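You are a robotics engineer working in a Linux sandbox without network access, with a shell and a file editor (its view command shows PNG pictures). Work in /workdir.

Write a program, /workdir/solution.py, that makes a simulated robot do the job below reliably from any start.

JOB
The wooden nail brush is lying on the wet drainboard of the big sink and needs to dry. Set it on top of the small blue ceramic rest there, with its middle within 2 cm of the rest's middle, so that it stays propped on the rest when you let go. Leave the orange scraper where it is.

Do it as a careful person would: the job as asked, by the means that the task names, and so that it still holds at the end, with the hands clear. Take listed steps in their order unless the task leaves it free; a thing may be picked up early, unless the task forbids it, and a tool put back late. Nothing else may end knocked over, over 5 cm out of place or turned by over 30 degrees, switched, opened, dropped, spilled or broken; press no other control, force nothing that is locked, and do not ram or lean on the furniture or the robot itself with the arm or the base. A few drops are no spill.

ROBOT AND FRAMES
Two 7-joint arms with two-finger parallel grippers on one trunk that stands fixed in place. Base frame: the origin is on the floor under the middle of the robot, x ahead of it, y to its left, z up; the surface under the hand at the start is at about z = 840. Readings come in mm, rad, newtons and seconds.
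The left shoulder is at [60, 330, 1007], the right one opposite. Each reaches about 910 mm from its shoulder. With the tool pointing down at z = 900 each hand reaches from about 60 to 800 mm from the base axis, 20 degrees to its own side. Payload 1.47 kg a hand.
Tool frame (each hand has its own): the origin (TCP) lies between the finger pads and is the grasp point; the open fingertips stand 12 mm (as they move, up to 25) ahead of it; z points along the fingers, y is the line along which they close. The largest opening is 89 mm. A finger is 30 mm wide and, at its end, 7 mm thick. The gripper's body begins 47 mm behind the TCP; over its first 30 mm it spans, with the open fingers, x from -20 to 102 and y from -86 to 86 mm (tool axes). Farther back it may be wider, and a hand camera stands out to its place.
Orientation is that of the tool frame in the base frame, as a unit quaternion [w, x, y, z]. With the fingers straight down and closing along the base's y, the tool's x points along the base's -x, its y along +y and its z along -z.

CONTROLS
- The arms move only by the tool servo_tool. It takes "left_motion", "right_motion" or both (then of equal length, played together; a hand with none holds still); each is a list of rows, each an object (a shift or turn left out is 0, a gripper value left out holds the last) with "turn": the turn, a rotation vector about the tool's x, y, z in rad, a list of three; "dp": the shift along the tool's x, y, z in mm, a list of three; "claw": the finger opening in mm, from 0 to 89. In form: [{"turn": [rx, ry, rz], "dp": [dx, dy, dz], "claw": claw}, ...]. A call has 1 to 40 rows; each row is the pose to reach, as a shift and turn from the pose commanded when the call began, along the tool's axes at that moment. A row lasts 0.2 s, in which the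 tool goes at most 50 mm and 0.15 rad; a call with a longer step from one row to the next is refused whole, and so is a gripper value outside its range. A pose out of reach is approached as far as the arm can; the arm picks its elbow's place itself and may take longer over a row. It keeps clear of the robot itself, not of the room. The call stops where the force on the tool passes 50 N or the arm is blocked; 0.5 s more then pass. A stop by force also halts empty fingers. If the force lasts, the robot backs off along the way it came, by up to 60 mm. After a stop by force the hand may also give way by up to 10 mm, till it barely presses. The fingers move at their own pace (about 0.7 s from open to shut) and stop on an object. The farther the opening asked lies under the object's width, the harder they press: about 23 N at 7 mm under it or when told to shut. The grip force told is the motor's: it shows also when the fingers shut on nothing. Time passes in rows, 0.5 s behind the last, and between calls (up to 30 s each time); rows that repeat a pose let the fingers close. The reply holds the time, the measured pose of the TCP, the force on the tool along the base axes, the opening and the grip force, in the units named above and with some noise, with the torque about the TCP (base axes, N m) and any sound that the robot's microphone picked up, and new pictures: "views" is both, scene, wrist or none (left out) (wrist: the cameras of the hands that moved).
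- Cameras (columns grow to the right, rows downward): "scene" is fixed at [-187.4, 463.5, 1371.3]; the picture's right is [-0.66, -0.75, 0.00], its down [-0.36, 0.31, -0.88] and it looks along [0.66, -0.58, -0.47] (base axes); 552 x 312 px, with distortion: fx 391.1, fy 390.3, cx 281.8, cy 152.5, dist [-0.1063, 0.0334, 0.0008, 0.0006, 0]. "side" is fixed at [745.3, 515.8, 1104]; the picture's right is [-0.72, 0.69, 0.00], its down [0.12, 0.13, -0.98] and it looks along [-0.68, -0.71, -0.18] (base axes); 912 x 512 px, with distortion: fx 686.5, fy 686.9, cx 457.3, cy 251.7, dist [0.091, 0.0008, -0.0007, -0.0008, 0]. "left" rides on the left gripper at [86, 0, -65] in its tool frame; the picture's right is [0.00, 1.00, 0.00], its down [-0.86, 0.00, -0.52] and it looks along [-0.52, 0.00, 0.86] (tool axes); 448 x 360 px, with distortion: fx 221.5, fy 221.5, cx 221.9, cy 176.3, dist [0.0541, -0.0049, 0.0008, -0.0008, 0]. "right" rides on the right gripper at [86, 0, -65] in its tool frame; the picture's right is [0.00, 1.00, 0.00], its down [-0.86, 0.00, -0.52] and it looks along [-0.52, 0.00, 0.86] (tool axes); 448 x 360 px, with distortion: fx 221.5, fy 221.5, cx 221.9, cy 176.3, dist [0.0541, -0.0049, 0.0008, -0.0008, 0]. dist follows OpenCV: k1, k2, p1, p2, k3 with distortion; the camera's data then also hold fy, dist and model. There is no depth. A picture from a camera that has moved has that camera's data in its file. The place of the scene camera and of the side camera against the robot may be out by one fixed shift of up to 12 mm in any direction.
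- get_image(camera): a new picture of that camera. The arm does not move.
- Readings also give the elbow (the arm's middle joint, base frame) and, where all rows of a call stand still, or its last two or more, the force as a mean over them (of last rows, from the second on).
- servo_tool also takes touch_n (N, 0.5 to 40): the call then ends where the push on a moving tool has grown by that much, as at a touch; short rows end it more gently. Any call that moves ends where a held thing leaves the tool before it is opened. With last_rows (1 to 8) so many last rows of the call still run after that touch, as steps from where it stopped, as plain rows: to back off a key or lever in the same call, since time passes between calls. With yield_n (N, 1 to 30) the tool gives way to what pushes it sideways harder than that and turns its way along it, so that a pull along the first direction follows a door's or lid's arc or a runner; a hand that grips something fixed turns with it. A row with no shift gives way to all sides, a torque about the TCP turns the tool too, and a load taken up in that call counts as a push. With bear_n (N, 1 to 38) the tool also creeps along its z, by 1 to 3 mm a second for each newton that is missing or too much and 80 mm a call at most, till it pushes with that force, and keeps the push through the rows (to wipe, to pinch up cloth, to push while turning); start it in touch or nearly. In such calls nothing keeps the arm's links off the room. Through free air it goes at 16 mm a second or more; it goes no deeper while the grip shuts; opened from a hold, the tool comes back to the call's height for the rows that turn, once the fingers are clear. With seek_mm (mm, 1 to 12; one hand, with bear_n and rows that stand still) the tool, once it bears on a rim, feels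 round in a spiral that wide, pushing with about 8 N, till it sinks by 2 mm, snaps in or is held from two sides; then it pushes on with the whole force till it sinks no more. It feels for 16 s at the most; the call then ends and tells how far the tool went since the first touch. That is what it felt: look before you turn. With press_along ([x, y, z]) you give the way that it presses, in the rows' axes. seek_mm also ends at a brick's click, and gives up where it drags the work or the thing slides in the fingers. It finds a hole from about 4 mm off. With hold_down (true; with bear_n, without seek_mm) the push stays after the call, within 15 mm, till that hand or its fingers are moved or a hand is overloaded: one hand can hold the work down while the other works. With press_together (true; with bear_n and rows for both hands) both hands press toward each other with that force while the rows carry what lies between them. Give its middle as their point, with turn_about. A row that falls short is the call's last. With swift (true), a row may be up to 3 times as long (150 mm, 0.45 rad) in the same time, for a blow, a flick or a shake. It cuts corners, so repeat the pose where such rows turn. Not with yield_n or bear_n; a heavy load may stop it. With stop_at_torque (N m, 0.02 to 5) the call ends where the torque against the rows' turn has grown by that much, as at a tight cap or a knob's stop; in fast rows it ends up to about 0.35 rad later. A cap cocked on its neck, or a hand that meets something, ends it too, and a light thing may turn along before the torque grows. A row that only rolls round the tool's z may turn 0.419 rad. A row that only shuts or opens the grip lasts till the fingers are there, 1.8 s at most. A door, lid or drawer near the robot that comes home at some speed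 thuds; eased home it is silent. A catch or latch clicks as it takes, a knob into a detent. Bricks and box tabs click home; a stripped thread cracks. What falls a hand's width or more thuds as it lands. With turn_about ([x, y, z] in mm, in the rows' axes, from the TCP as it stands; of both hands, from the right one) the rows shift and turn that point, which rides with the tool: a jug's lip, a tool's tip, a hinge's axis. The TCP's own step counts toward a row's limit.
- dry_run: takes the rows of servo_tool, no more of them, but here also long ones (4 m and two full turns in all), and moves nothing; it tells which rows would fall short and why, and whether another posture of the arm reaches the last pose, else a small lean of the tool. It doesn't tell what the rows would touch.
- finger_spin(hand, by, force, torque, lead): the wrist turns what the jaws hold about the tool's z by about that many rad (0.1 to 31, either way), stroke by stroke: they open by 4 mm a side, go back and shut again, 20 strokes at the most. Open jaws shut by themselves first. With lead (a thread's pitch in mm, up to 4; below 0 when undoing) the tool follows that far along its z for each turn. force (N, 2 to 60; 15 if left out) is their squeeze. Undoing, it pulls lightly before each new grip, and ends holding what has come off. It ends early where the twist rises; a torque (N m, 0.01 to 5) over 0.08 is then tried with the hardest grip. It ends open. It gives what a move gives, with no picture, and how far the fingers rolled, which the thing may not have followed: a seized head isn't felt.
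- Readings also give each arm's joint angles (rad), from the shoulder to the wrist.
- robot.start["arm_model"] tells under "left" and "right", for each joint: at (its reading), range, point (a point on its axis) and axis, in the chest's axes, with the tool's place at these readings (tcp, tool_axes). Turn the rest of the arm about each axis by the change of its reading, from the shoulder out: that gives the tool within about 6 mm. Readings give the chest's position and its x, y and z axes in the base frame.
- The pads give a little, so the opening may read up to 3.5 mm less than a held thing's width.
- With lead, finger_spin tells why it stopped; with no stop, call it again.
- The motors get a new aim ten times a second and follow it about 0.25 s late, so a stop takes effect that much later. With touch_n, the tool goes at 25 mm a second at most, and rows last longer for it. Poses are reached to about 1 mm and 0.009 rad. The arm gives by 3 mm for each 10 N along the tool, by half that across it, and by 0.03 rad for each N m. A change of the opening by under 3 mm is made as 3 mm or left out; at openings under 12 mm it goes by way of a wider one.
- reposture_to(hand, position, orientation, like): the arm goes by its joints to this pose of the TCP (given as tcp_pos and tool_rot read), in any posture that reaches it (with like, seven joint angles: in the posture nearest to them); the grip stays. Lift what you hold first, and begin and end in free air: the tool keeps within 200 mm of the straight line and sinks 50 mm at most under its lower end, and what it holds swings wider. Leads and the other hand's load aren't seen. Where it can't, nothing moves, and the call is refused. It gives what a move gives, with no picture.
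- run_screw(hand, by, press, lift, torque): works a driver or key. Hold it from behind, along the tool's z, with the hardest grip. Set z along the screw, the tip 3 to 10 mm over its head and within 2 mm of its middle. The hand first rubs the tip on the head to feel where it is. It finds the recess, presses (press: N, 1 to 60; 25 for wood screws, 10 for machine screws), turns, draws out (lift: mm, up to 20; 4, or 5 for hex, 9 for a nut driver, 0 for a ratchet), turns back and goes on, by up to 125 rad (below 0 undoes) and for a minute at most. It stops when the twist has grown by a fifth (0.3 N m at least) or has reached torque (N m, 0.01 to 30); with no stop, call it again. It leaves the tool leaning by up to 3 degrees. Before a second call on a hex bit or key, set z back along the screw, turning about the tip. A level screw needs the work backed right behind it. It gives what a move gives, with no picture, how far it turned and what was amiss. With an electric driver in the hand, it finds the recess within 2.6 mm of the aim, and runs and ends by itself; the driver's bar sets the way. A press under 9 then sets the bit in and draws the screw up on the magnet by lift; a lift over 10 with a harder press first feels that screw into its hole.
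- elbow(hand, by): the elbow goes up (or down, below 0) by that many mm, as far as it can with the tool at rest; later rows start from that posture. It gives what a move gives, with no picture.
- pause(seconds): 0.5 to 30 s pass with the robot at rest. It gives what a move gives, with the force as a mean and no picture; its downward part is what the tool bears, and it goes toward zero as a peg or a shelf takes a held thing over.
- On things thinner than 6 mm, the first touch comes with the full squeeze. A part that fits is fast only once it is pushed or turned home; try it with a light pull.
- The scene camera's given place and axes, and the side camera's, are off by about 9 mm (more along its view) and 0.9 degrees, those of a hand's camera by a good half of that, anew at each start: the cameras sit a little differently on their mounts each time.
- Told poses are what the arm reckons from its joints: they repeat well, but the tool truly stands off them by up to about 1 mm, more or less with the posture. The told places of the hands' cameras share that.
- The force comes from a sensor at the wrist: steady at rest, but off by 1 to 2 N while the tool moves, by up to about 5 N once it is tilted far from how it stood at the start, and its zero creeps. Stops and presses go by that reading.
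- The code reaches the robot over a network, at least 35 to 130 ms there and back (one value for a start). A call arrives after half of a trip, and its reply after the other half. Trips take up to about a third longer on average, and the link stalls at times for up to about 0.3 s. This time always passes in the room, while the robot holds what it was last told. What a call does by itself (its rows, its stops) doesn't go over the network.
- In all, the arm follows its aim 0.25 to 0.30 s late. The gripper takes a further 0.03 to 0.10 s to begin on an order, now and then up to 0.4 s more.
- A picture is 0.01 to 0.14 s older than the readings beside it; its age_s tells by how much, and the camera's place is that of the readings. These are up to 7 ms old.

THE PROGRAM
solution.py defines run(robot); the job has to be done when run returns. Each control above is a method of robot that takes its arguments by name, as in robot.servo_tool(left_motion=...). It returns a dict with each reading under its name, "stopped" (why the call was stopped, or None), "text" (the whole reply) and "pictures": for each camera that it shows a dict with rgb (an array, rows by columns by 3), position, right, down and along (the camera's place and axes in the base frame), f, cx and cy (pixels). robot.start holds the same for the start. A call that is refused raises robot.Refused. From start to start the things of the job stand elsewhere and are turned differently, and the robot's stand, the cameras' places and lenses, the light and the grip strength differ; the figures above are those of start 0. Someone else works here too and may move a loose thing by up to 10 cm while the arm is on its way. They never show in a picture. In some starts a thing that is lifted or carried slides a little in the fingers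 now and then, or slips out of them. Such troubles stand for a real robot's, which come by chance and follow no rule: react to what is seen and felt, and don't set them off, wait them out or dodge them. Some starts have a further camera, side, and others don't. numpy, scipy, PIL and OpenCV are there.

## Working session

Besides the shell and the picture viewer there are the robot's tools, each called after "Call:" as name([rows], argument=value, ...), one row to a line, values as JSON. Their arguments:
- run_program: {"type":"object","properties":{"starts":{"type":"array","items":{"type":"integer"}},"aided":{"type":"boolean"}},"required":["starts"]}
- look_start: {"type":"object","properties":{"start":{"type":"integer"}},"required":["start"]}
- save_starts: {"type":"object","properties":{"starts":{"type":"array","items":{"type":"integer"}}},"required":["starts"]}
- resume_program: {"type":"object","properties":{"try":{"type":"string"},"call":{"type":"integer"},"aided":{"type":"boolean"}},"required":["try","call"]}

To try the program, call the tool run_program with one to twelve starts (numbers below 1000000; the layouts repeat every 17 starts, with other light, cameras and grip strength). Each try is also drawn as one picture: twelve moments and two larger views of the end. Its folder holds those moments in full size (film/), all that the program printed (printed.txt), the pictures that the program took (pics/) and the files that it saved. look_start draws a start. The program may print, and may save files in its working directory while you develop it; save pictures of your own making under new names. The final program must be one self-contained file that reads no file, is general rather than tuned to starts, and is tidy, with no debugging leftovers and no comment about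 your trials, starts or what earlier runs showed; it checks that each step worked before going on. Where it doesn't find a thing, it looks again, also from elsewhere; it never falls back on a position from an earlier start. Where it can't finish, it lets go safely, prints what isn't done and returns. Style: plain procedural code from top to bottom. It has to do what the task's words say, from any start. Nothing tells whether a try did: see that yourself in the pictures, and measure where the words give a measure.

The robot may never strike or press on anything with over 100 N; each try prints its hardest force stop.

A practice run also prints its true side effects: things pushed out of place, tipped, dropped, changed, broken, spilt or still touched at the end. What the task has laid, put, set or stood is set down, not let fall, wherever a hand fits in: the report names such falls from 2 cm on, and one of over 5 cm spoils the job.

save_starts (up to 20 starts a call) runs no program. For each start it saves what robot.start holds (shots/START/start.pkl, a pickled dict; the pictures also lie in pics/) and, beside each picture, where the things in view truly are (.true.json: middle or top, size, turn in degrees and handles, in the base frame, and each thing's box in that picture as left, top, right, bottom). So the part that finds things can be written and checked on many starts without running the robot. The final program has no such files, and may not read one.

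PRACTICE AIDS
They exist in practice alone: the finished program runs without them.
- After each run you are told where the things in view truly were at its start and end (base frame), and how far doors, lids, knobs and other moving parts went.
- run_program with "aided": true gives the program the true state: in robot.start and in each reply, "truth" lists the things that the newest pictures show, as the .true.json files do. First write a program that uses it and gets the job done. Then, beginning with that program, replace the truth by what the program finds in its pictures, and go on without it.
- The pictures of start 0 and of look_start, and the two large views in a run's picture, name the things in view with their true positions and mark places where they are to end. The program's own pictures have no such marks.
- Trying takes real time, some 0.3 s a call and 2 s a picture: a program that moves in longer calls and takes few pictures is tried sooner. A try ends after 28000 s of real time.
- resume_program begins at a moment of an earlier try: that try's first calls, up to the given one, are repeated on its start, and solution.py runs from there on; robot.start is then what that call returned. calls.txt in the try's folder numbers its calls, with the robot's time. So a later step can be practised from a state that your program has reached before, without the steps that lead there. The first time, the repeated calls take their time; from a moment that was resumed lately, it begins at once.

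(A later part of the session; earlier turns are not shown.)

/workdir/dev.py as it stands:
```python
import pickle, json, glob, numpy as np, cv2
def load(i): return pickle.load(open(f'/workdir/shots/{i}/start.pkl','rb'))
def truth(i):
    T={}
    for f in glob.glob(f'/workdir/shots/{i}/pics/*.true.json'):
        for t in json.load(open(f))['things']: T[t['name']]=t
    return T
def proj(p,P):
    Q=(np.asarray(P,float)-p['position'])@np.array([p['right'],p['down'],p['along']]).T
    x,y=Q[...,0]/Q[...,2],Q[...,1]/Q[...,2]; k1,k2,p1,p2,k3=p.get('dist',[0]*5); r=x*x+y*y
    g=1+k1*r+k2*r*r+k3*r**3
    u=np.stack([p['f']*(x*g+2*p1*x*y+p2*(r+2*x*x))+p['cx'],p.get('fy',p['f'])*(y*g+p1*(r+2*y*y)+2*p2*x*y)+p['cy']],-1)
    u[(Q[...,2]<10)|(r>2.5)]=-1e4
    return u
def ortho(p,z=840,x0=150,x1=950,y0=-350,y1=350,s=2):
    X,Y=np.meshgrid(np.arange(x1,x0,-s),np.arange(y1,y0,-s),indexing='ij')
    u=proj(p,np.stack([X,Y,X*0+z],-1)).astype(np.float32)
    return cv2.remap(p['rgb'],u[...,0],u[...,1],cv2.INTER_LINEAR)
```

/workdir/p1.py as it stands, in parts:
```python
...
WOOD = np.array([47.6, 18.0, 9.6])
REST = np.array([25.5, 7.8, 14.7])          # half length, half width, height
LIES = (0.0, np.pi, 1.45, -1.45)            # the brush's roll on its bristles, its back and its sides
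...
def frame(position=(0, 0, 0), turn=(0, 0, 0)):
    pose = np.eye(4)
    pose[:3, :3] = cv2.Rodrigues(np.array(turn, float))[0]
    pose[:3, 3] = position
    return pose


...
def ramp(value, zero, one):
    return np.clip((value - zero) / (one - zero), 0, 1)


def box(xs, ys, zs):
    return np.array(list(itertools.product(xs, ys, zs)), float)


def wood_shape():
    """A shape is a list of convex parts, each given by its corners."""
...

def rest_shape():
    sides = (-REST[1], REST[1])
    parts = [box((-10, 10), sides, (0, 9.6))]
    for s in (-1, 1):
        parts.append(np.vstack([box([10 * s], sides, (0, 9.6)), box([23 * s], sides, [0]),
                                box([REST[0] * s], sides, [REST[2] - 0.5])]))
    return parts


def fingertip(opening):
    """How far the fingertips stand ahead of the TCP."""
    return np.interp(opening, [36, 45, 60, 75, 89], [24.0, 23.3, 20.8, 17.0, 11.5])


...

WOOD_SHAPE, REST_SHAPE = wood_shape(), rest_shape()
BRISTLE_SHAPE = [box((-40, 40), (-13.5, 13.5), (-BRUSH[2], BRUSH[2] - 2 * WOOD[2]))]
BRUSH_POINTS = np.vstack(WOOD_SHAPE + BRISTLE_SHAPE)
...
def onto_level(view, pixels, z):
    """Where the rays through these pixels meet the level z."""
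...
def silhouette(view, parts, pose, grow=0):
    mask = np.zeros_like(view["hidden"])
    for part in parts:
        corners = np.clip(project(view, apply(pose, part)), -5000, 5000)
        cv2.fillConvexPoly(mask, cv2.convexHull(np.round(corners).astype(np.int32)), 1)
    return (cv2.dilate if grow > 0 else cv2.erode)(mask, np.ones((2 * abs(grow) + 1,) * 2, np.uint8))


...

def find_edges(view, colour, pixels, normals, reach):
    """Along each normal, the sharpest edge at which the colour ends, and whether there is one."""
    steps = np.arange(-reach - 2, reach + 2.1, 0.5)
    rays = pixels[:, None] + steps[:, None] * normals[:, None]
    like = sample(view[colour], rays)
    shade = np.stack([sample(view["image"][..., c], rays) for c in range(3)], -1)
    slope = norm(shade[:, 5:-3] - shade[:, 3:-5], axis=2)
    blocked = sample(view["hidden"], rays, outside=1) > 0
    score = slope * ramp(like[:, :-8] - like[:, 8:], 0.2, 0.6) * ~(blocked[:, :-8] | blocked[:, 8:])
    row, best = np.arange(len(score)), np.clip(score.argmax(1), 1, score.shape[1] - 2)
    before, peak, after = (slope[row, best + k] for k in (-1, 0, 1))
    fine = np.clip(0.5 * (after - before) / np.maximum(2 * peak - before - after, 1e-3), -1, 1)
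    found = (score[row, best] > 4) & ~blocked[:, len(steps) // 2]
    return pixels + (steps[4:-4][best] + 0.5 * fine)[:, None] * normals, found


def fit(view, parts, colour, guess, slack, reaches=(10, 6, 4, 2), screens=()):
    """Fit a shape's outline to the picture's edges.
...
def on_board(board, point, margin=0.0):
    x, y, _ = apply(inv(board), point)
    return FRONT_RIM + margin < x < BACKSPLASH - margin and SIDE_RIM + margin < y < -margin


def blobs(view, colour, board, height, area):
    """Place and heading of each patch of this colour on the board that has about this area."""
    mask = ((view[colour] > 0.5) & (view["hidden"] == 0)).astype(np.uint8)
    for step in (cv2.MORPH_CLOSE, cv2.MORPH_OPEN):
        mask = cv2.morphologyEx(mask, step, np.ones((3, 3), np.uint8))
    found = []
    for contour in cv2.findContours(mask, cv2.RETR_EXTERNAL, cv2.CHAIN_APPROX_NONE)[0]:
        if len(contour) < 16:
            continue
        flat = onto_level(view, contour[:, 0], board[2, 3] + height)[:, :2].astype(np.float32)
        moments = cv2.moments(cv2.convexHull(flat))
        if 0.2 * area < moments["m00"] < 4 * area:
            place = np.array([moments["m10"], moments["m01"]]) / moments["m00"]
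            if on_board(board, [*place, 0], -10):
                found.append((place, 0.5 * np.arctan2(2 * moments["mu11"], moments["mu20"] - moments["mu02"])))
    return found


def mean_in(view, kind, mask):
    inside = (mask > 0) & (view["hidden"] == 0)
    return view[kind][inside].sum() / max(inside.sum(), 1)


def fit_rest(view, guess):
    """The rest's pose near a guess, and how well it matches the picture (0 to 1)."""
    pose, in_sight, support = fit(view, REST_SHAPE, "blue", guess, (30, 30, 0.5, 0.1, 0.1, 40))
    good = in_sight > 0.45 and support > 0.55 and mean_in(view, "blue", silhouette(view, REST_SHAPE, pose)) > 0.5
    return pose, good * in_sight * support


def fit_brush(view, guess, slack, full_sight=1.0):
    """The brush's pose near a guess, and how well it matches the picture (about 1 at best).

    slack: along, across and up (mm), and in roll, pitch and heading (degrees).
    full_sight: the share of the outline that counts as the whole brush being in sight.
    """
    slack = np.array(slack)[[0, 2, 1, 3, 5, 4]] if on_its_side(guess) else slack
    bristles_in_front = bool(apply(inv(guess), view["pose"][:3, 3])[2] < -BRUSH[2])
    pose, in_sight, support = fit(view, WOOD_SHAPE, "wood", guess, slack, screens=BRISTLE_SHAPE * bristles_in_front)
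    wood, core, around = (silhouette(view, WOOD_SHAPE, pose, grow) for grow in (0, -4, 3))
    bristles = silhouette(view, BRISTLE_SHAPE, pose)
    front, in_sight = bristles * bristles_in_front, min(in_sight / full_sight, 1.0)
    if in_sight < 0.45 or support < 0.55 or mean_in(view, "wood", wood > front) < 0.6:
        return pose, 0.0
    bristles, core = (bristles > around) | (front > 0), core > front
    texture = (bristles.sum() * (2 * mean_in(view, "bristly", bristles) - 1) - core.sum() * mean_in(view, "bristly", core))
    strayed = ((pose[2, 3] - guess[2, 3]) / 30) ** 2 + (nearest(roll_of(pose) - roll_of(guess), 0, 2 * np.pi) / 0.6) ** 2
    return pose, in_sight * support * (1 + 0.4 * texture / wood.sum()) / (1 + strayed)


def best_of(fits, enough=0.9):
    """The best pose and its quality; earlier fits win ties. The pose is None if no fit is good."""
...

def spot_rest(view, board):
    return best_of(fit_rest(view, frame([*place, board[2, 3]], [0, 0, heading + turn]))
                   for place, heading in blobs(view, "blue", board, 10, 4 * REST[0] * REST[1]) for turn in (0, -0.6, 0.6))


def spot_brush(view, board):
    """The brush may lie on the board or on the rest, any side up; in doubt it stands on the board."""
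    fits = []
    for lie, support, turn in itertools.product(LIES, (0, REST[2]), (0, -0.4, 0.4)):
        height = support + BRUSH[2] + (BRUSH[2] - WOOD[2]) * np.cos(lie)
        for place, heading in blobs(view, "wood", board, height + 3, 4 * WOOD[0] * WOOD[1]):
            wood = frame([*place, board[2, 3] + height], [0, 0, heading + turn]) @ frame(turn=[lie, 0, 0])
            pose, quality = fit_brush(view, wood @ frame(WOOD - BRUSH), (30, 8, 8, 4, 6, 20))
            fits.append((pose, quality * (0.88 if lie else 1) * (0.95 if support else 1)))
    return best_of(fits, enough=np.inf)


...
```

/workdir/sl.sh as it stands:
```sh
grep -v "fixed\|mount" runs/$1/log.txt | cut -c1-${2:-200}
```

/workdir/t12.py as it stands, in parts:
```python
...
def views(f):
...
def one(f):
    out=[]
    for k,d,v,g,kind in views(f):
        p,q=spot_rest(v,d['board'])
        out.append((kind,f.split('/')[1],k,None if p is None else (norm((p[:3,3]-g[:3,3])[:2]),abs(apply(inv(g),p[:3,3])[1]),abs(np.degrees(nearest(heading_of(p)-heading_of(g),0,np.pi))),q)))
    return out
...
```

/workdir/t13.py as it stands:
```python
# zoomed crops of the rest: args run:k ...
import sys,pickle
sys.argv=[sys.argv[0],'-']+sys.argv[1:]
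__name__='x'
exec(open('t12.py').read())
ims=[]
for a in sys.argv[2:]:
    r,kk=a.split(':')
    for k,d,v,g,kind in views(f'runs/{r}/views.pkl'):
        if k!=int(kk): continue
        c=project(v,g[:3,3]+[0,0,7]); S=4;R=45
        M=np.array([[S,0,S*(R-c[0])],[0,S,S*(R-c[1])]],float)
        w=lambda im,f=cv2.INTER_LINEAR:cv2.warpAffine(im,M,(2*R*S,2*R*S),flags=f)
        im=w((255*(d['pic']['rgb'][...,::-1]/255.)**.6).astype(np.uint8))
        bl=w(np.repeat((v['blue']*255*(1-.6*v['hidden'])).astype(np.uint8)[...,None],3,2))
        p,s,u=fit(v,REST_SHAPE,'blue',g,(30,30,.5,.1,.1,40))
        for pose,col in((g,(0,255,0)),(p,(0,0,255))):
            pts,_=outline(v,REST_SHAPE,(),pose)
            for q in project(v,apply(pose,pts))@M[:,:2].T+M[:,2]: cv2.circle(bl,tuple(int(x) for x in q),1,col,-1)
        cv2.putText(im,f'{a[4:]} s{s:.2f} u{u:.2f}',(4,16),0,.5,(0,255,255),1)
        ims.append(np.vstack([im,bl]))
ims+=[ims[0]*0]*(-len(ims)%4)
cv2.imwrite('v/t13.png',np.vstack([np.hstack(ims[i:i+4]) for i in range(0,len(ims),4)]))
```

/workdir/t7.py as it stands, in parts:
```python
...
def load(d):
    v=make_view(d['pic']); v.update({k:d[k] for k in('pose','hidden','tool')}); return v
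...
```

View /workdir/v/t13.png

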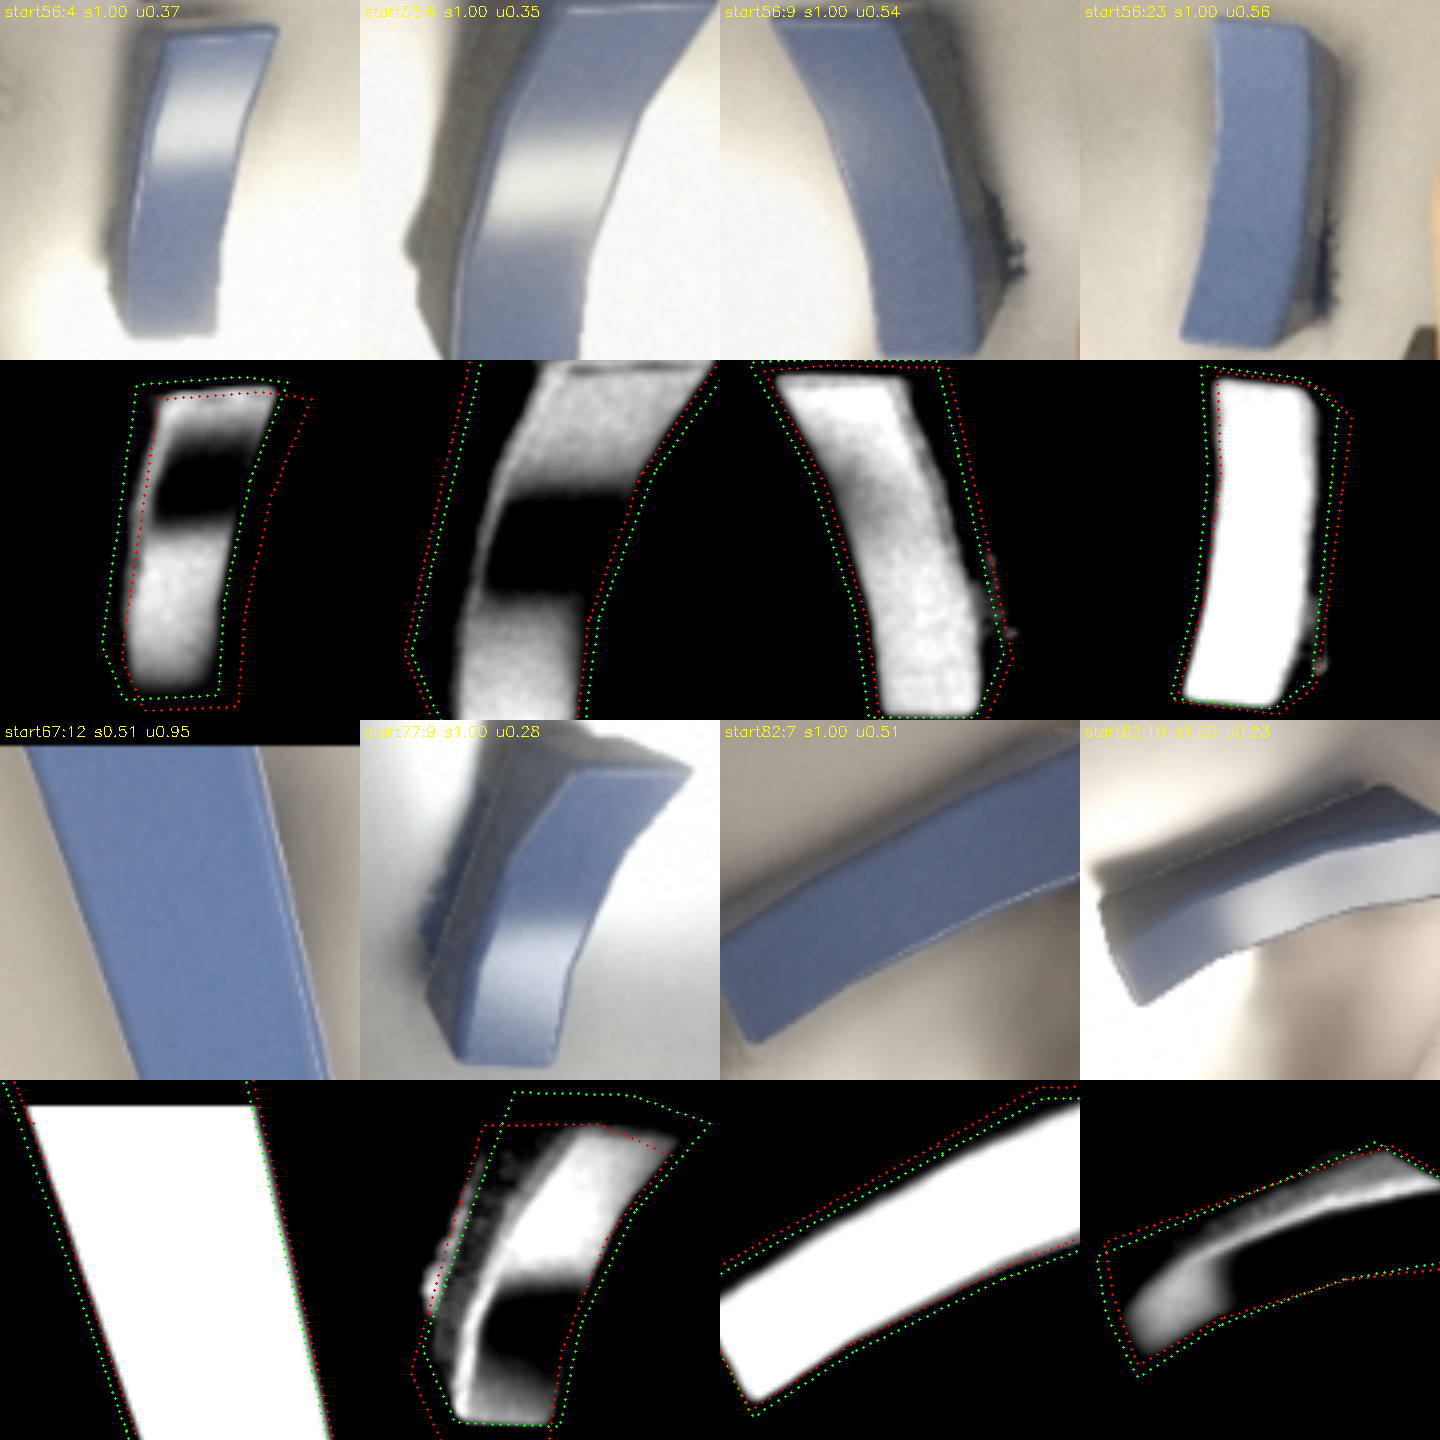

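```bash
cd /workdir && cp p1.py p1_v3.py && cp p2.py p2_v3.py && cp p3.py p3_v3.py && cat > t14.py <<'EOF'
# shape of the blue top face
import sys,pickle,glob
sys.argv=[sys.argv[0],'-']
__name__='x'
exec(open('t12.py').read())
V=[(f,k,v,g) for f in sorted(glob.glob('runs/02[23]*/views.pkl')) for k,d,v,g,kind in views(f) if kind in('held',)]
V=[x for i,x in enumerate(V) if '56' not in x[0] or i%3==0]
print(len(V))
def top(L,W,z0,z1,m):
    s=(-W,W)
    return [box((-m,m),s,[z0])]+[np.vstack([box([m*k],s,[z0]),box([L*k],s,[z1])]) for k in(-1,1)]
def score(p):
    R=[fit(v,top(*p),'blue',g,(30,30,.5,.1,.1,40),(6,4,2)) for f,k,v,g in V]
    return np.mean([r[2] for r in R]),np.mean([norm((r[0]-x[3])[:2,3]) for r,x in zip(R,V)])
p=[25,7.2,9.6,14.2,10.]
for it in range(2):
  for i,st in enumerate((.4,.3,.5,.5,1.5)):
    res=[]
    for d in(-2,-1,0,1,2):
        q=list(p); q[i]+=d*st; res.append((score(q),q))
    print(i,[(round(q[i],1),round(s[0],3),round(s[1],2)) for s,q in res])
    p=max(res,key=lambda r:r[0][0])[1]
print(p)
EOF
time python t14.py
```

```text
43
0 [(24.2, np.float64(0.718), np.float64(1.27)), (24.6, np.float64(0.735), np.float64(1.1)), (25.0, np.float64(0.775), np.float64(1.0)), (25.4, np.float64(0.769), np.float64(0.98)), (25.8, np.float64(0.743), np.float64(1.09))]
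1 [(6.6, np.float64(0.61), np.float64(1.27)), (6.9, np.float64(0.707), np.float64(1.1)), (7.2, np.float64(0.775), np.float64(1.0)), (7.5, np.float64(0.801), np.float64(0.94)), (7.8, np.float64(0.779), np.float64(0.98))]
2 [(8.6, np.float64(0.801), np.float64(0.84)), (9.1, np.float64(0.806), np.float64(0.87)), (9.6, np.float64(0.801), np.float64(0.94)), (10.1, np.float64(0.809), np.float64(1.02)), (10.6, np.float64(0.812), np.float64(1.14))]
3 [(13.2, np.float64(0.795), np.float64(1.21)), (13.7, np.float64(0.81), np.float64(1.14)), (14.2, np.float64(0.812), np.float64(1.14)), (14.7, np.float64(0.813), np.float64(1.1)), (15.2, np.float64(0.811), np.float64(1.11))]
4 [(7.0, np.float64(0.811), np.float64(1.16)), (8.5, np.float64(0.809), np.float64(1.13)), (10.0, np.float64(0.813), np.float64(1.1)), (11.5, np.float64(0.813), np.float64(1.09)), (13.0, np.float64(0.815), np.float64(1.08))]
0 [(24.2, np.float64(0.759), np.float64(1.34)), (24.6, np.float64(0.781), np.float64(1.17)), (25.0, np.float64(0.815), np.float64(1.08)), (25.4, np.float64(0.803), np.float64(1.03)), (25.8, np.float64(0.785), np.float64(1.13))]
1 [(6.9, np.float64(0.717), np.float64(1.2)), (7.2, np.float64(0.781), np.float64(1.12)), (7.5, np.float64(0.815), np.float64(1.08)), (7.8, np.float64(0.785), np.float64(1.06)), (8.1, np.float64(0.704), np.float64(1.06))]
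2 [(9.6, np.float64(0.806), np.float64(0.91)), (10.1, np.float64(0.812), np.float64(0.99)), (10.6, np.float64(0.815), np.float64(1.08)), (11.1, np.float64(0.816), np.float64(1.18)), (11.6, np.float64(0.814), np.float64(1.29))]
3 [(13.7, np.float64(0.801), np.float64(1.24)), (14.2, np.float64(0.811), np.float64(1.18)), (14.7, np.float64(0.816), np.float64(1.18)), (15.2, np.float64(0.816), np.float64(1.16)), (15.7, np.float64(0.812), np.float64(1.17))]
4 [(10.0, np.float64(0.815), np.float64(1.21)), (11.5, np.float64(0.814), np.float64(1.18)), (13.0, np.float64(0.816), np.float64(1.16)), (14.5, np.float64(0.812), np.float64(1.15)), (16.0, np.float64(0.806), np.float64(1.15))]
[25.0, 7.5, 11.1, 15.2, 13.0]
real	0m58.028s
user	0m57.625s
sys	0m0.352s
```

```bash
cd /workdir && python - <<'EOF'
s=open('p1.py').read()
a=s.index('def rest_shape():'); b=s.index('def fingertip(')
s=s[:a]+'''def rest_shapes():
    """The rest's hollow top alone, and the whole rest."""
    top, whole = [], []
    profile = np.array([[-25.2, -23, 14.3], [-10, -10, 9.5], [10, 10, 9.5], [25.2, 23, 14.3]])
    for ends in zip(profile, profile[1:]):
        top.append(np.vstack([box([x], (-REST[1], REST[1]), [z]) for x, _, z in ends]))
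        whole.append(np.vstack([top[-1], box([foot for _, foot, _ in ends], (-REST[1], REST[1]), [0])]))
    return top, whole


'''+s[b:]
s=s.replace("WOOD_SHAPE, REST_SHAPE = wood_shape(), rest_shape()","WOOD_SHAPE = wood_shape()\nREST_TOP, REST_SHAPE = rest_shapes()")
s=s.replace("REST = np.array([25.5, 7.8, 14.7])","REST = np.array([25.5, 7.6, 14.7])")
a=s.index('def fit_rest('); b=s.index('def fit_brush(')
s=s[:a]+'''def fit_rest(view, guess, shape):
    """The rest's pose near a guess, and how well it matches the picture (0 to 1)."""
    pose, in_sight, support = fit(view, shape, "blue", guess, (30, 30, 0.5, 0.1, 0.1, 40))
    good = in_sight > 0.45 and support > 0.5 and mean_in(view, "blue", silhouette(view, shape, pose)) > 0.4
    return pose, good * in_sight * support


'''+s[b:]
a=s.index('def spot_rest('); b=s.index('def spot_brush(')
s=s[:a]+'''def spot_rest(view, board):
    """The rest's glazed sides look blue or grey with the light, and glare may cut its top in two."""
    return best_of(fit_rest(view, frame([*place, board[2, 3]], [0, 0, heading + turn]) @ frame([shift, 0, 0]), shape)
                   for place, heading in blobs(view, "blue", board, 11, 4 * REST[0] * REST[1])
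                   for turn, shift in ((0, 0), (0, -11), (0, 11), (-0.6, 0), (0.6, 0)) for shape in (REST_TOP, REST_SHAPE))


'''+s[b:]
open('p1.py','w').write(s)
EOF
time python t12.py - '019*' '020*' '021*' '022*' '023*'
```

```text
far 46 none 3 q<.6: 2 | xy,across,yaw,q mean [2.83 2.15 1.81 0.8 ] max [12.5 12.4 14.9] max(q>.7) [12.5 12.4  2. ]
far-part 3 none 2 q<.6: 1 | xy,across,yaw,q mean [25.51 18.1  84.6   0.32] max [25.5 18.1 84.6] max(q>.7) [0. 0. 0.]
held 69 none 13 q<.6: 3 | xy,across,yaw,q mean [1.77 0.62 0.87 0.81] max [29.6  3.9 14.9] max(q>.7) [1.8 1.6 1.8]
      022_start56:6 022_start56:21 022_start56:29(8.4,0.41) 023_start56:7 023_start56:8 023_start56:36 023_start56:37 023_start56:38 023_start56:40 023_start56:50(29.6,0.37) 023_start56:51 023_start56:52 023_start67:12(15.6,0.56) 023_start82:10 023_start82:11 023_start82:12
held-hid 57 none 57 q<.6: 1 | xy,across,yaw,q mean [0. 0. 0. 0.] max [0 0 0] max(q>.7) [0 0 0]
held-part 10 none 4 q<.6: 3 | xy,across,yaw,q mean [0.75 0.56 0.38 0.64] max [1.1 1.  1. ] max(q>.7) [1.  1.  0.4]
near 45 none 8 q<.6: 3 | xy,across,yaw,q mean [3.46 0.78 1.11 0.75] max [21.   2.2  7.6] max(q>.7) [2.6 2.  3.2]
      022_start56:5 022_start56:13(15.2,0.61) 022_start56:14 022_start56:15(15.8,0.62) 022_start56:16(3.0,0.70) 022_start56:18(15.0,0.59) 022_start56:19 022_start56:20 022_start56:28(21.0,0.47) 023_start56:5 023_start56:19 023_start56:35 023_start56:49 023_start67:11(16.5,0.57) 023_start77:6(3.4,0.64)
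near-hid 52 none 52 q<.6: 1 | xy,across,yaw,q mean [0. 0. 0. 0.] max [0 0 0] max(q>.7) [0 0 0]
near-part 13 none 11 q<.6: 1 | xy,across,yaw,q mean [0.92 0.08 0.28 0.6 ] max [1.3 0.1 0.5] max(q>.7) [0. 0. 0.]
real	0m32.816s
user	0m56.375s
sys	0m0.447s
```

```bash
cd /workdir && python - <<'EOF'
s=open('p1.py').read()
s=s.replace('''def find_edges(view, colour, pixels, normals, reach):
    """Along each normal, the sharpest edge at which the colour ends, and whether there is one."""''','''def find_edges(view, colour, pixels, normals, reach):
    """Along each normal, the sharpest edge at which the colour ends, and whether there is one.

    Glare bleaches the blue glaze, so there other edges count too, if less.
    """''')
s=s.replace('''    score = slope * ramp(like[:, :-8] - like[:, 8:], 0.2, 0.6) * ~(blocked[:, :-8] | blocked[:, 8:])
''','''    ending = np.maximum(ramp(like[:, :-8] - like[:, 8:], 0.2, 0.6), 0.3 * (colour == "blue"))
    score = slope * ending * ~(blocked[:, :-8] | blocked[:, 8:])
''')
s=s.replace('''    good = in_sight > 0.45 and support > 0.5 and mean_in(view, "blue", silhouette(view, shape, pose)) > 0.4
    return pose, good * in_sight * support
''','''    inside, around = silhouette(view, REST_SHAPE, pose, 2), silhouette(view, REST_SURROUNDS, pose)
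    covered = view["blue"][inside > 0].sum() / max(view["blue"][(inside | around) > 0].sum(), 1)
    good = in_sight > 0.45 and support > 0.55 and mean_in(view, "blue", silhouette(view, shape, pose)) > 0.15
    return pose, good * in_sight * support * covered ** 2
''')
s=s.replace("BRISTLE_SHAPE = ","REST_SURROUNDS = [box((-60, 60), (-20, 20), (0, REST[2]))]\nBRISTLE_SHAPE = ",1)
open('p1.py','w').write(s)
EOF
time python t12.py - '019*' '020*' '021*' '022*' '023*'; python t12.py '0.3 * (colour=>0.5 * (colour' '022*' '023*';  python t12.py '0.3 * (colour=>0.18 * (colour' '022*' '023*'
```

```text
far 46 none 3 q<.6: 0 | xy,across,yaw,q mean [2.76 2.04 1.38 0.88] max [12.5 12.4  7. ] max(q>.7) [12.5 12.4  7. ]
far-part 3 none 3 q<.6: 1 | xy,across,yaw,q mean [0. 0. 0. 0.] max [0 0 0] max(q>.7) [0 0 0]
held 69 none 5 q<.6: 8 | xy,across,yaw,q mean [2.46 0.53 1.3  0.78] max [20.   2.1 11.2] max(q>.7) [2.8 2.1 1.8]
      022_start56:6(15.2,0.19) 022_start56:21 022_start56:29(7.1,0.39) 023_start56:6(15.4,0.17) 023_start56:36(1.3,0.59) 023_start56:50(20.0,0.19) 023_start56:53(17.8,0.32) 023_start56:55 023_start56:56(16.7,0.26) 023_start67:12(15.6,0.56) 023_start82:10 023_start82:11 023_start82:12
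held-hid 57 none 57 q<.6: 1 | xy,across,yaw,q mean [0. 0. 0. 0.] max [0 0 0] max(q>.7) [0 0 0]
held-part 10 none 4 q<.6: 3 | xy,across,yaw,q mean [1.28 0.53 0.33 0.66] max [2.  1.  0.8] max(q>.7) [1.  1.  0.3]
near 45 none 1 q<.6: 5 | xy,across,yaw,q mean [3.3  0.77 1.71 0.76] max [20.2  2.2 10.9] max(q>.7) [3.3 2.2 4.8]
      022_start56:5(15.6,0.16) 022_start56:13(3.0,0.83) 022_start56:15(3.2,0.81) 022_start56:16(3.3,0.89) 022_start56:18(3.2,0.82) 022_start56:28(8.7,0.41) 023_start56:5(15.9,0.15) 023_start56:35 023_start56:49(20.2,0.18) 023_start67:10(8.6,0.65) 023_start67:11(16.5,0.57)
near-hid 52 none 52 q<.6: 1 | xy,across,yaw,q mean [0. 0. 0. 0.] max [0 0 0] max(q>.7) [0 0 0]
near-part 13 none 7 q<.6: 2 | xy,across,yaw,q mean [2.32 1.14 0.74 0.63] max [3.2 2.  3.3] max(q>.7) [0. 0. 0.]
far 43 none 2 q<.6: 1 | xy,across,yaw,q mean [2.85 2.13 1.77 0.86] max [13.6 13.5 11.5] max(q>.7) [13.6 13.5  6.7]
far-part 3 none 2 q<.6: 1 | xy,across,yaw,q mean [19.56 15.67 72.71  0.21] max [19.6 15.7 72.7] max(q>.7) [0. 0. 0.]
held 67 none 4 q<.6: 9 | xy,across,yaw,q mean [2.72 0.51 1.46 0.77] max [19.9  2.1 11.1] max(q>.7) [2.8 2.1 2.7]
      022_start56:6(14.9,0.19) 022_start56:21 022_start56:29(1.9,0.44) 023_start56:6(15.7,0.17) 023_start56:36(1.0,0.60) 023_start56:50(19.9,0.20) 023_start56:53(17.8,0.38) 023_start56:55(18.0,0.28) 023_start56:56(16.7,0.29) 023_start67:12(16.9,0.55) 023_start82:10 023_start82:11 023_start82:12
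held-hid 55 none 55 q<.6: 1 | xy,across,yaw,q mean [0. 0. 0. 0.] max [0 0 0] max(q>.7) [0 0 0]
held-part 10 none 4 q<.6: 3 | xy,across,yaw,q mean [1.28 0.53 0.29 0.66] max [2.  1.  0.6] max(q>.7) [1.  1.  0.3]
near 45 none 1 q<.6: 5 | xy,across,yaw,q mean [3.2  0.73 1.48 0.76] max [20.2  2.2 10.8] max(q>.7) [8.6 2.2 4.9]
      022_start56:5(15.5,0.16) 022_start56:13(3.1,0.80) 022_start56:15(3.2,0.80) 022_start56:16(3.3,0.92) 022_start56:28(10.3,0.40) 023_start56:5(15.8,0.15) 023_start56:35 023_start56:49(20.2,0.18) 023_start67:10(8.6,0.70) 023_start67:11(8.7,0.54)
near-hid 50 none 50 q<.6: 1 | xy,across,yaw,q mean [0. 0. 0. 0.] max [0 0 0] max(q>.7) [0 0 0]
near-part 13 none 7 q<.6: 2 | xy,across,yaw,q mean [2.82 1.82 1.12 0.66] max [6.  5.6 3.3] max(q>.7) [6.  5.6 2.6]
far 43 none 3 q<.6: 1 | xy,across,yaw,q mean [2.56 1.89 1.6  0.84] max [12.5 12.4  7.8] max(q>.7) [12.5 12.4  7.8]
far-part 3 none 3 q<.6: 1 | xy,across,yaw,q mean [0. 0. 0. 0.] max [0 0 0] max(q>.7) [0 0 0]
held 67 none 5 q<.6: 6 | xy,across,yaw,q mean [1.81 0.55 1.06 0.81] max [20.   2.  11.2] max(q>.7) [1.8 1.6 1.8]
      022_start56:6(1.9,0.52) 022_start56:21 022_start56:29(8.4,0.41) 023_start56:6 023_start56:36(0.7,0.56) 023_start56:50(20.0,0.19) 023_start56:53(17.7,0.31) 023_start67:12(15.6,0.56) 023_start82:10 023_start82:11 023_start82:12
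held-hid 55 none 55 q<.6: 1 | xy,across,yaw,q mean [0. 0. 0. 0.] max [0 0 0] max(q>.7) [0 0 0]
held-part 10 none 4 q<.6: 2 | xy,across,yaw,q mean [1.29 0.55 0.27 0.66] max [2.  1.  0.7] max(q>.7) [1.1 1.  0.4]
near 45 none 3 q<.6: 3 | xy,across,yaw,q mean [2.59 0.75 1.57 0.8 ] max [21.   2.3 11.1] max(q>.7) [3.6 2.3 4.8]
      022_start56:5 022_start56:13(3.1,0.81) 022_start56:15(3.3,0.79) 022_start56:16(3.6,0.87) 022_start56:18(3.1,0.83) 022_start56:28(21.0,0.47) 023_start56:5 023_start56:35 023_start56:49(20.0,0.18) 023_start67:11(9.0,0.54)
near-hid 50 none 50 q<.6: 1 | xy,across,yaw,q mean [0. 0. 0. 0.] max [0 0 0] max(q>.7) [0 0 0]
near-part 13 none 7 q<.6: 2 | xy,across,yaw,q mean [2.29 0.97 0.77 0.62] max [3.2 1.9 1.7] max(q>.7) [0. 0. 0.]
real	0m32.131s
user	0m52.977s
sys	0m0.343s
```

```bash
cd /workdir && python - <<'EOF'
s=open('p1.py').read()
a=s.index('def blobs('); b=s.index('def mean_in(')
s=s[:a]+'''def blobs(view, colour, board, height, area):
    """Place and heading of each patch of this colour on the board, or pair of patches, that has about this area."""
    mask = ((view[colour] > 0.5) & (view["hidden"] == 0)).astype(np.uint8)
    for step in (cv2.MORPH_CLOSE, cv2.MORPH_OPEN):
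        mask = cv2.morphologyEx(mask, step, np.ones((3, 3), np.uint8))
    contours = sorted(cv2.findContours(mask, cv2.RETR_EXTERNAL, cv2.CHAIN_APPROX_NONE)[0], key=len, reverse=True)
    patches = [onto_level(view, contour[:, 0], board[2, 3] + height) for contour in contours if len(contour) >= 16]
    patches = [patch for patch in patches if on_board(board, patch.mean(0), -10)]
    if len(patches) > 1:
        patches.insert(0, np.vstack(patches[:2]))
    found = []
    for patch in patches:
        moments = cv2.moments(cv2.convexHull(patch[:, :2].astype(np.float32)))
        if 0.15 * area < moments["m00"] < 4 * area:
            place = np.array([moments["m10"], moments["m01"]]) / moments["m00"]
            found.append((place, 0.5 * np.arctan2(2 * moments["mu11"], moments["mu20"] - moments["mu02"])))
    return found


'''+s[b:]
a=s.index('def spot_rest('); b=s.index('def spot_brush(')
s=s[:a]+'''def spot_rest(view, board, expected=None):
    """The rest's glazed sides look blue or grey with the light, and glare may hide a part of its top."""
    guesses = [frame([*place, board[2, 3]], [0, 0, heading + turn]) @ frame([shift, 0, 0])
               for place, heading in blobs(view, "blue", board, 11, 4 * REST[0] * REST[1])
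               for turn, shift in ((0, 0), (0, -11), (0, 11), (-0.6, 0), (0.6, 0))]
    guesses += [] if expected is None else [expected]
    return best_of(fit_rest(view, guess, shape) for guess in guesses for shape in (REST_TOP, REST_SHAPE))


'''+s[b:]
s=s.replace('0.3 * (colour == "blue")','0.25 * (colour == "blue")')
s=s.replace('''    return pose, good * in_sight * support * covered ** 2
''','''    return pose, (good and covered > 0.75) * in_sight * support * covered
''')
open('p1.py','w').write(s)
EOF
time python t12.py - '019*' '020*' '021*' '022*' '023*'; sed 's/spot_rest(v,d\[.board.\])/spot_rest(v,d["board"],d["rest"])/' t12.py > t12b.py; python t12b.py - '022*' '023*'
```

```text
far 46 none 3 q<.6: 0 | xy,across,yaw,q mean [2.76 2.01 1.46 0.88] max [12.5 12.4  7.2] max(q>.7) [12.5 12.4  7.2]
far-part 3 none 3 q<.6: 1 | xy,across,yaw,q mean [0. 0. 0. 0.] max [0 0 0] max(q>.7) [0 0 0]
held 69 none 2 q<.6: 2 | xy,across,yaw,q mean [1.2  0.55 0.65 0.83] max [15.6  2.3  2.2] max(q>.7) [1.8 1.6 1.9]
      022_start56:21 022_start56:29(7.3,0.38) 023_start67:12(15.6,0.56) 023_start82:10
held-hid 57 none 57 q<.6: 1 | xy,across,yaw,q mean [0. 0. 0. 0.] max [0 0 0] max(q>.7) [0 0 0]
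held-part 10 none 4 q<.6: 3 | xy,across,yaw,q mean [1.28 0.54 0.33 0.66] max [2.  1.  0.8] max(q>.7) [1.  1.  0.3]
near 45 none 0 q<.6: 2 | xy,across,yaw,q mean [1.81 0.74 1.01 0.82] max [9.1 2.2 5.1] max(q>.7) [3.3 2.2 4.4]
      022_start56:13(3.1,0.79) 022_start56:15(3.2,0.79) 022_start56:16(3.3,0.89) 022_start56:18(3.2,0.86) 022_start56:28(8.9,0.41) 023_start67:11(9.1,0.55)
near-hid 52 none 52 q<.6: 1 | xy,across,yaw,q mean [0. 0. 0. 0.] max [0 0 0] max(q>.7) [0 0 0]
near-part 13 none 7 q<.6: 2 | xy,across,yaw,q mean [2.25 0.95 0.58 0.65] max [3.2 1.7 1.4] max(q>.7) [2.7 0.6 1.4]
far 43 none 3 q<.6: 0 | xy,across,yaw,q mean [2.54 1.78 1.5  0.87] max [12.5 12.4  7.2] max(q>.7) [12.5 12.4  7.2]
far-part 3 none 0 q<.6: 3 | xy,across,yaw,q mean [2.53 1.48 0.49 0.37] max [3.5 1.7 1.4] max(q>.7) [0. 0. 0.]
held 67 none 1 q<.6: 2 | xy,across,yaw,q mean [1.23 0.57 0.67 0.83] max [15.6  2.3  2.2] max(q>.7) [1.8 1.6 1.9]
      022_start56:21 022_start56:29(7.3,0.38) 023_start67:12(15.6,0.56)
held-hid 55 none 55 q<.6: 1 | xy,across,yaw,q mean [0. 0. 0. 0.] max [0 0 0] max(q>.7) [0 0 0]
held-part 10 none 3 q<.6: 4 | xy,across,yaw,q mean [1.23 0.47 0.29 0.63] max [2.  1.  0.8] max(q>.7) [1.  1.  0.3]
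near 45 none 0 q<.6: 2 | xy,across,yaw,q mean [1.82 0.74 1.02 0.82] max [9.1 2.2 5.1] max(q>.7) [3.3 2.2 4.4]
      022_start56:13(3.1,0.79) 022_start56:15(3.2,0.79) 022_start56:16(3.3,0.89) 022_start56:18(3.2,0.86) 022_start56:28(8.9,0.41) 023_start67:11(9.1,0.55)
near-hid 50 none 50 q<.6: 1 | xy,across,yaw,q mean [0. 0. 0. 0.] max [0 0 0] max(q>.7) [0 0 0]
near-part 13 none 7 q<.6: 2 | xy,across,yaw,q mean [2.25 0.95 0.58 0.65] max [3.2 1.7 1.4] max(q>.7) [2.7 0.6 1.4]
real	0m42.613s
user	1m13.332s
sys	0m0.423s
```

```bash
cd /workdir && python - <<'EOF'
import pickle
R=pickle.load(open('t12.pkl','rb'))
print([(x[1],x[2],None if x[3] is None else [round(float(y),1) for y in x[3]]) for x in R if x[0]=='far' and (x[3] is None or x[3][0]>4)])
EOF
cat t1.py; ls shots | wc -l; python t13.py 022_start56:21 022_start56:29 022_start56:28 023_start67:11
```

```text
[('022_start134', 2, [12.5, 12.4, 1.7, 1.0]), ('022_start83', 2, [5.4, 4.8, 0.8, 0.9]), ('023_start134', 2, [12.4, 12.3, 1.6, 1.0]), ('023_start80', 4, None), ('023_start82', 14, None), ('023_start82', 16, None)]
from p1 import *
import dev,sys,time
def tool(r,h):
    q=r[h+'_tool_rot']; return frame(r[h+'_tcp_pos'],Rotation.from_quat([q[1],q[2],q[3],q[0]]).as_rotvec())
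for i in map(int,sys.argv[1:]):
    s=dev.load(i); T=dev.truth(i); V={c:make_view(p) for c,p in s['pictures'].items()}; t=time.time(); q=[]
    for h in('left','right'):
        v=V[h]; tl=tool(s,h); m,sup=fit_mount(v,tl,inv(tl)@v['pose'],s[h+'_gripper_width']); q.append(round(sup,2))
        if sup>.35: v['pose']=tl@m
        v['hidden']=silhouette(v,finger_shape(88.8)+[box((-20,20),(s*45,s*90),(-45,-22)) for s in (-1,1)],tl,3)
    B,c=find_board([V['left'],V['right']])
    for nm,f in (('nail brush',spot_brush),):
        o=[]
        for c,v in V.items():
            r=f(v,B)
            o.append(f'{c}: -' if r[0] is None else f"{c}: {norm(r[0][:2,3]-T[nm]['centre'][:2]):.1f}mm {np.degrees(nearest(heading_of(r[0])-np.radians(T[nm]['yaw']),0,np.pi)):.0f}d z{r[0][2,3]:.0f} r{np.degrees(roll_of(r[0])):.0f} q{r[1]:.2f}")
        print(i,nm[:5],' | '.join(o))
17
```

View /workdir/v/t13.png

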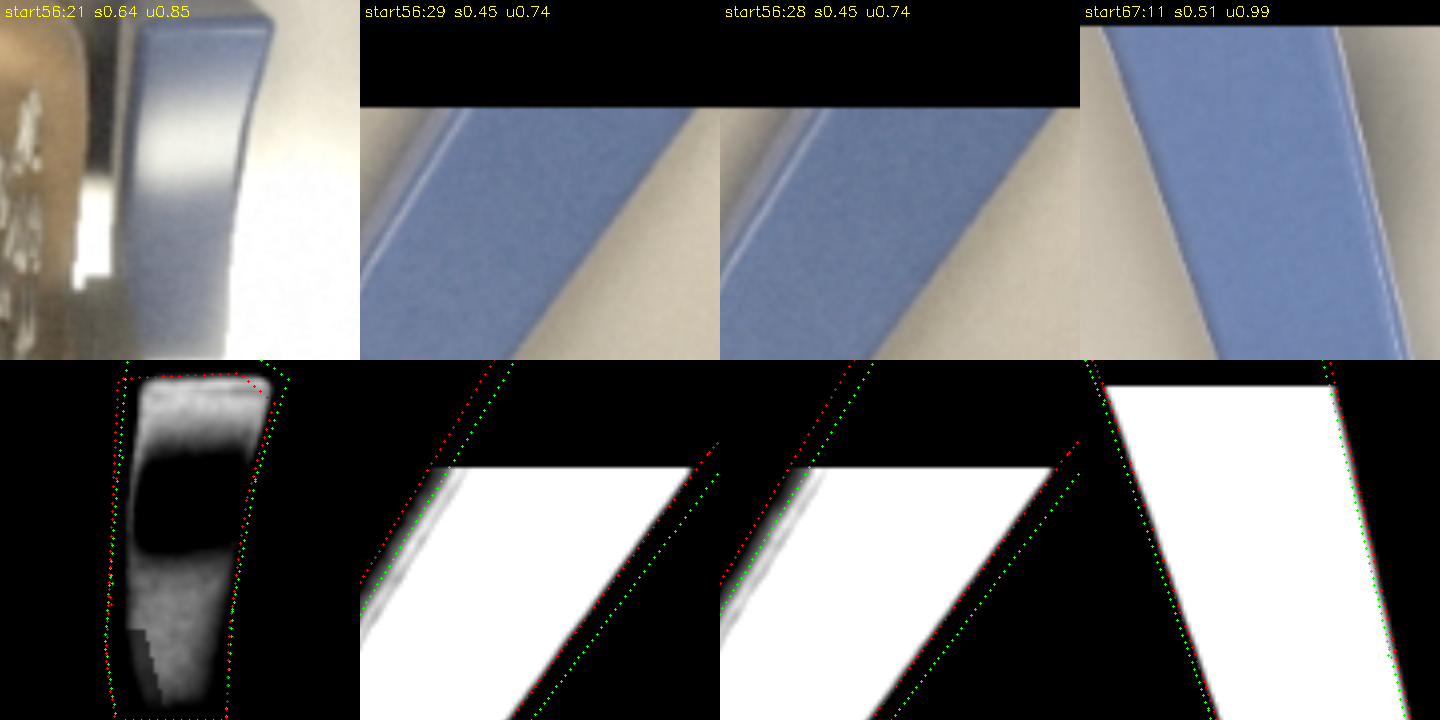

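```bash
cd /workdir && sh sl.sh 023_start134 40; python t13.py 023_start80:4 023_start82:14 023_start82:16 023_start134:2; sed "s/(('nail brush',spot_brush),)/(('chopstick rest',spot_rest),)/" t1.py > t1r.py; python t1r.py $(seq 0 16)
```

```text
    board [225.5 224. ] 0.3 0.45
    spot_brush hand [346.9 -94.2 858.3] 
    spot_brush hand [346.8 -93.4 853.3] 
    spot_rest hand [817.2 -95.1 840. ] h
    spot_rest hand [808.1 -92.9 840. ] h
    board [225.5 225. ] 0.0 0.51
    spot_brush hand [348.5 -94.2 857.2] 
    spot_rest hand [807.3 -90.2 840. ] h
[12.1] get_ready ('right', array([342.82
    spot_brush hand [350.  -95.4 853.5] 
    spot_rest hand None q0.00
    spot_brush hand [350.3 -95.  856.5] 
    spot_rest hand None q0.00
    follow [350.  -94.9 856.5] h0.0 roll
    spot_rest hand None q0.00
    hold True [-3.  -0.  19.4] pitch 24.
[35.5] pick_up True
[35.5] choose_placing (array([800.79, -9
    route [[344.0, -94.0, 906.0], [719.0
[41.6] carry True [719.   -99.7  904.3  
    hold True [-3.1  0.  19.5] pitch 25.
    spot_rest hand [819.7 -94.  839.8] h
[42.4] choose_placing (array([813.17, -9
    route [[719.0, -100.0, 906.0], [766.
[46.3] carry True [812.7  -99.6  906.   
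    hold True [-2.8 -0.1 19.2] pitch 24.
    spot_rest hand None q0.00
   [51.9] stopped: stopped in row 10 (ri
    hold True [-2.8  0.1 19.1] pitch 24.
[52.7] lower_onto_rest True
    follow [816.4 -96.1 871.7] h44.8 rol
[54.9] let_go True
    spot_brush hand [817.1 -95.7 871.7] 
    spot_rest hand None q0.00
[60.0] stays_on_rest True
The brush lies on the rest.
0 chops scene: 18.3mm -0d z840 r-0 q0.84 | right: 2.9mm 0d z840 r0 q0.95 | left: 1.7mm 1d z840 r0 q0.94 | side: 9.2mm -0d z840 r0 q0.94
1 chops scene: - | right: 2.6mm 1d z840 r-0 q0.92 | left: 2.0mm 0d z840 r0 q1.00 | side: 6.8mm 1d z840 r-0 q0.89
2 chops scene: 5.2mm -0d z840 r0 q0.94 | right: 3.3mm 2d z840 r0 q0.81 | left: 4.0mm -0d z840 r0 q1.00 | side: 17.6mm 1d z840 r-0 q0.79
3 chops scene: - | right: 1.4mm -1d z840 r0 q0.98 | left: - | side: 23.2mm 18d z840 r-0 q0.65
4 chops scene: 8.7mm -0d z840 r0 q0.98 | right: - | left: 0.5mm -1d z840 r-0 q1.00 | side: 9.1mm -0d z840 r-0 q0.92
5 chops scene: - | right: - | left: 13.9mm -5d z840 r-0 q0.39 | side: 9.2mm -2d z840 r0 q0.76
6 chops scene: 28.9mm -1d z840 r-0 q0.96 | right: 2.9mm -0d z840 r-0 q0.96 | left: 3.6mm 0d z840 r-0 q0.96 | side: 2.8mm -1d z840 r-0 q0.94
7 chops scene: 26.0mm 2d z840 r0 q1.00 | right: 8.0mm 0d z840 r0 q0.90 | left: 18.1mm -55d z840 r0 q0.36 | side: 11.5mm -0d z840 r0 q0.93
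8 chops scene: 16.1mm 0d z840 r0 q0.94 | right: 2.4mm -0d z840 r0 q0.98 | left: 1.8mm 0d z840 r-0 q0.89 | side: 31.5mm 2d z840 r-0 q0.88
9 chops scene: 10.0mm -0d z840 r-0 q0.92 | right: 1.7mm 0d z840 r0 q0.83 | left: 1.8mm -0d z840 r-0 q0.94 | side: 5.7mm 1d z840 r-0 q0.76
10 chops scene: 4.9mm -0d z840 r0 q0.96 | right: 3.6mm -0d z840 r0 q0.92 | left: 4.9mm 0d z840 r-0 q0.80 | side: 18.3mm 1d z840 r-0 q0.86
11 chops scene: 25.8mm -0d z840 r-0 q0.94 | right: 1.1mm 0d z840 r0 q1.00 | left: 4.8mm -1d z840 r-0 q0.92 | side: 12.7mm -0d z840 r-0 q0.98
12 chops scene: 3.9mm -1d z840 r-0 q0.90 | right: 1.9mm -1d z840 r0 q0.94 | left: 3.2mm -0d z840 r-0 q0.96 | side: 32.9mm -1d z840 r-0 q0.74
13 chops scene: 3.6mm -1d z840 r-0 q0.92 | right: 13.2mm -9d z840 r0 q0.42 | left: 12.0mm -5d z840 r0 q0.69 | side: 5.7mm 0d z840 r-0 q0.84
14 chops scene: 18.2mm 3d z840 r0 q0.96 | right: 0.8mm 2d z840 r-0 q0.73 | left: 5.8mm 1d z840 r0 q0.95 | side: 36.2mm -2d z840 r0 q0.93
15 chops scene: 19.4mm 1d z840 r-0 q0.96 | right: 3.0mm 1d z840 r0 q1.00 | left: 1.2mm -1d z840 r0 q0.62 | side: 10.5mm -0d z840 r-0 q0.98
16 chops scene: 7.9mm -2d z840 r-0 q0.90 | right: 3.1mm 0d z840 r0 q1.00 | left: 22.6mm 12d z840 r-0 q0.58 | side: 20.9mm -2d z840 r-0 q0.86
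```

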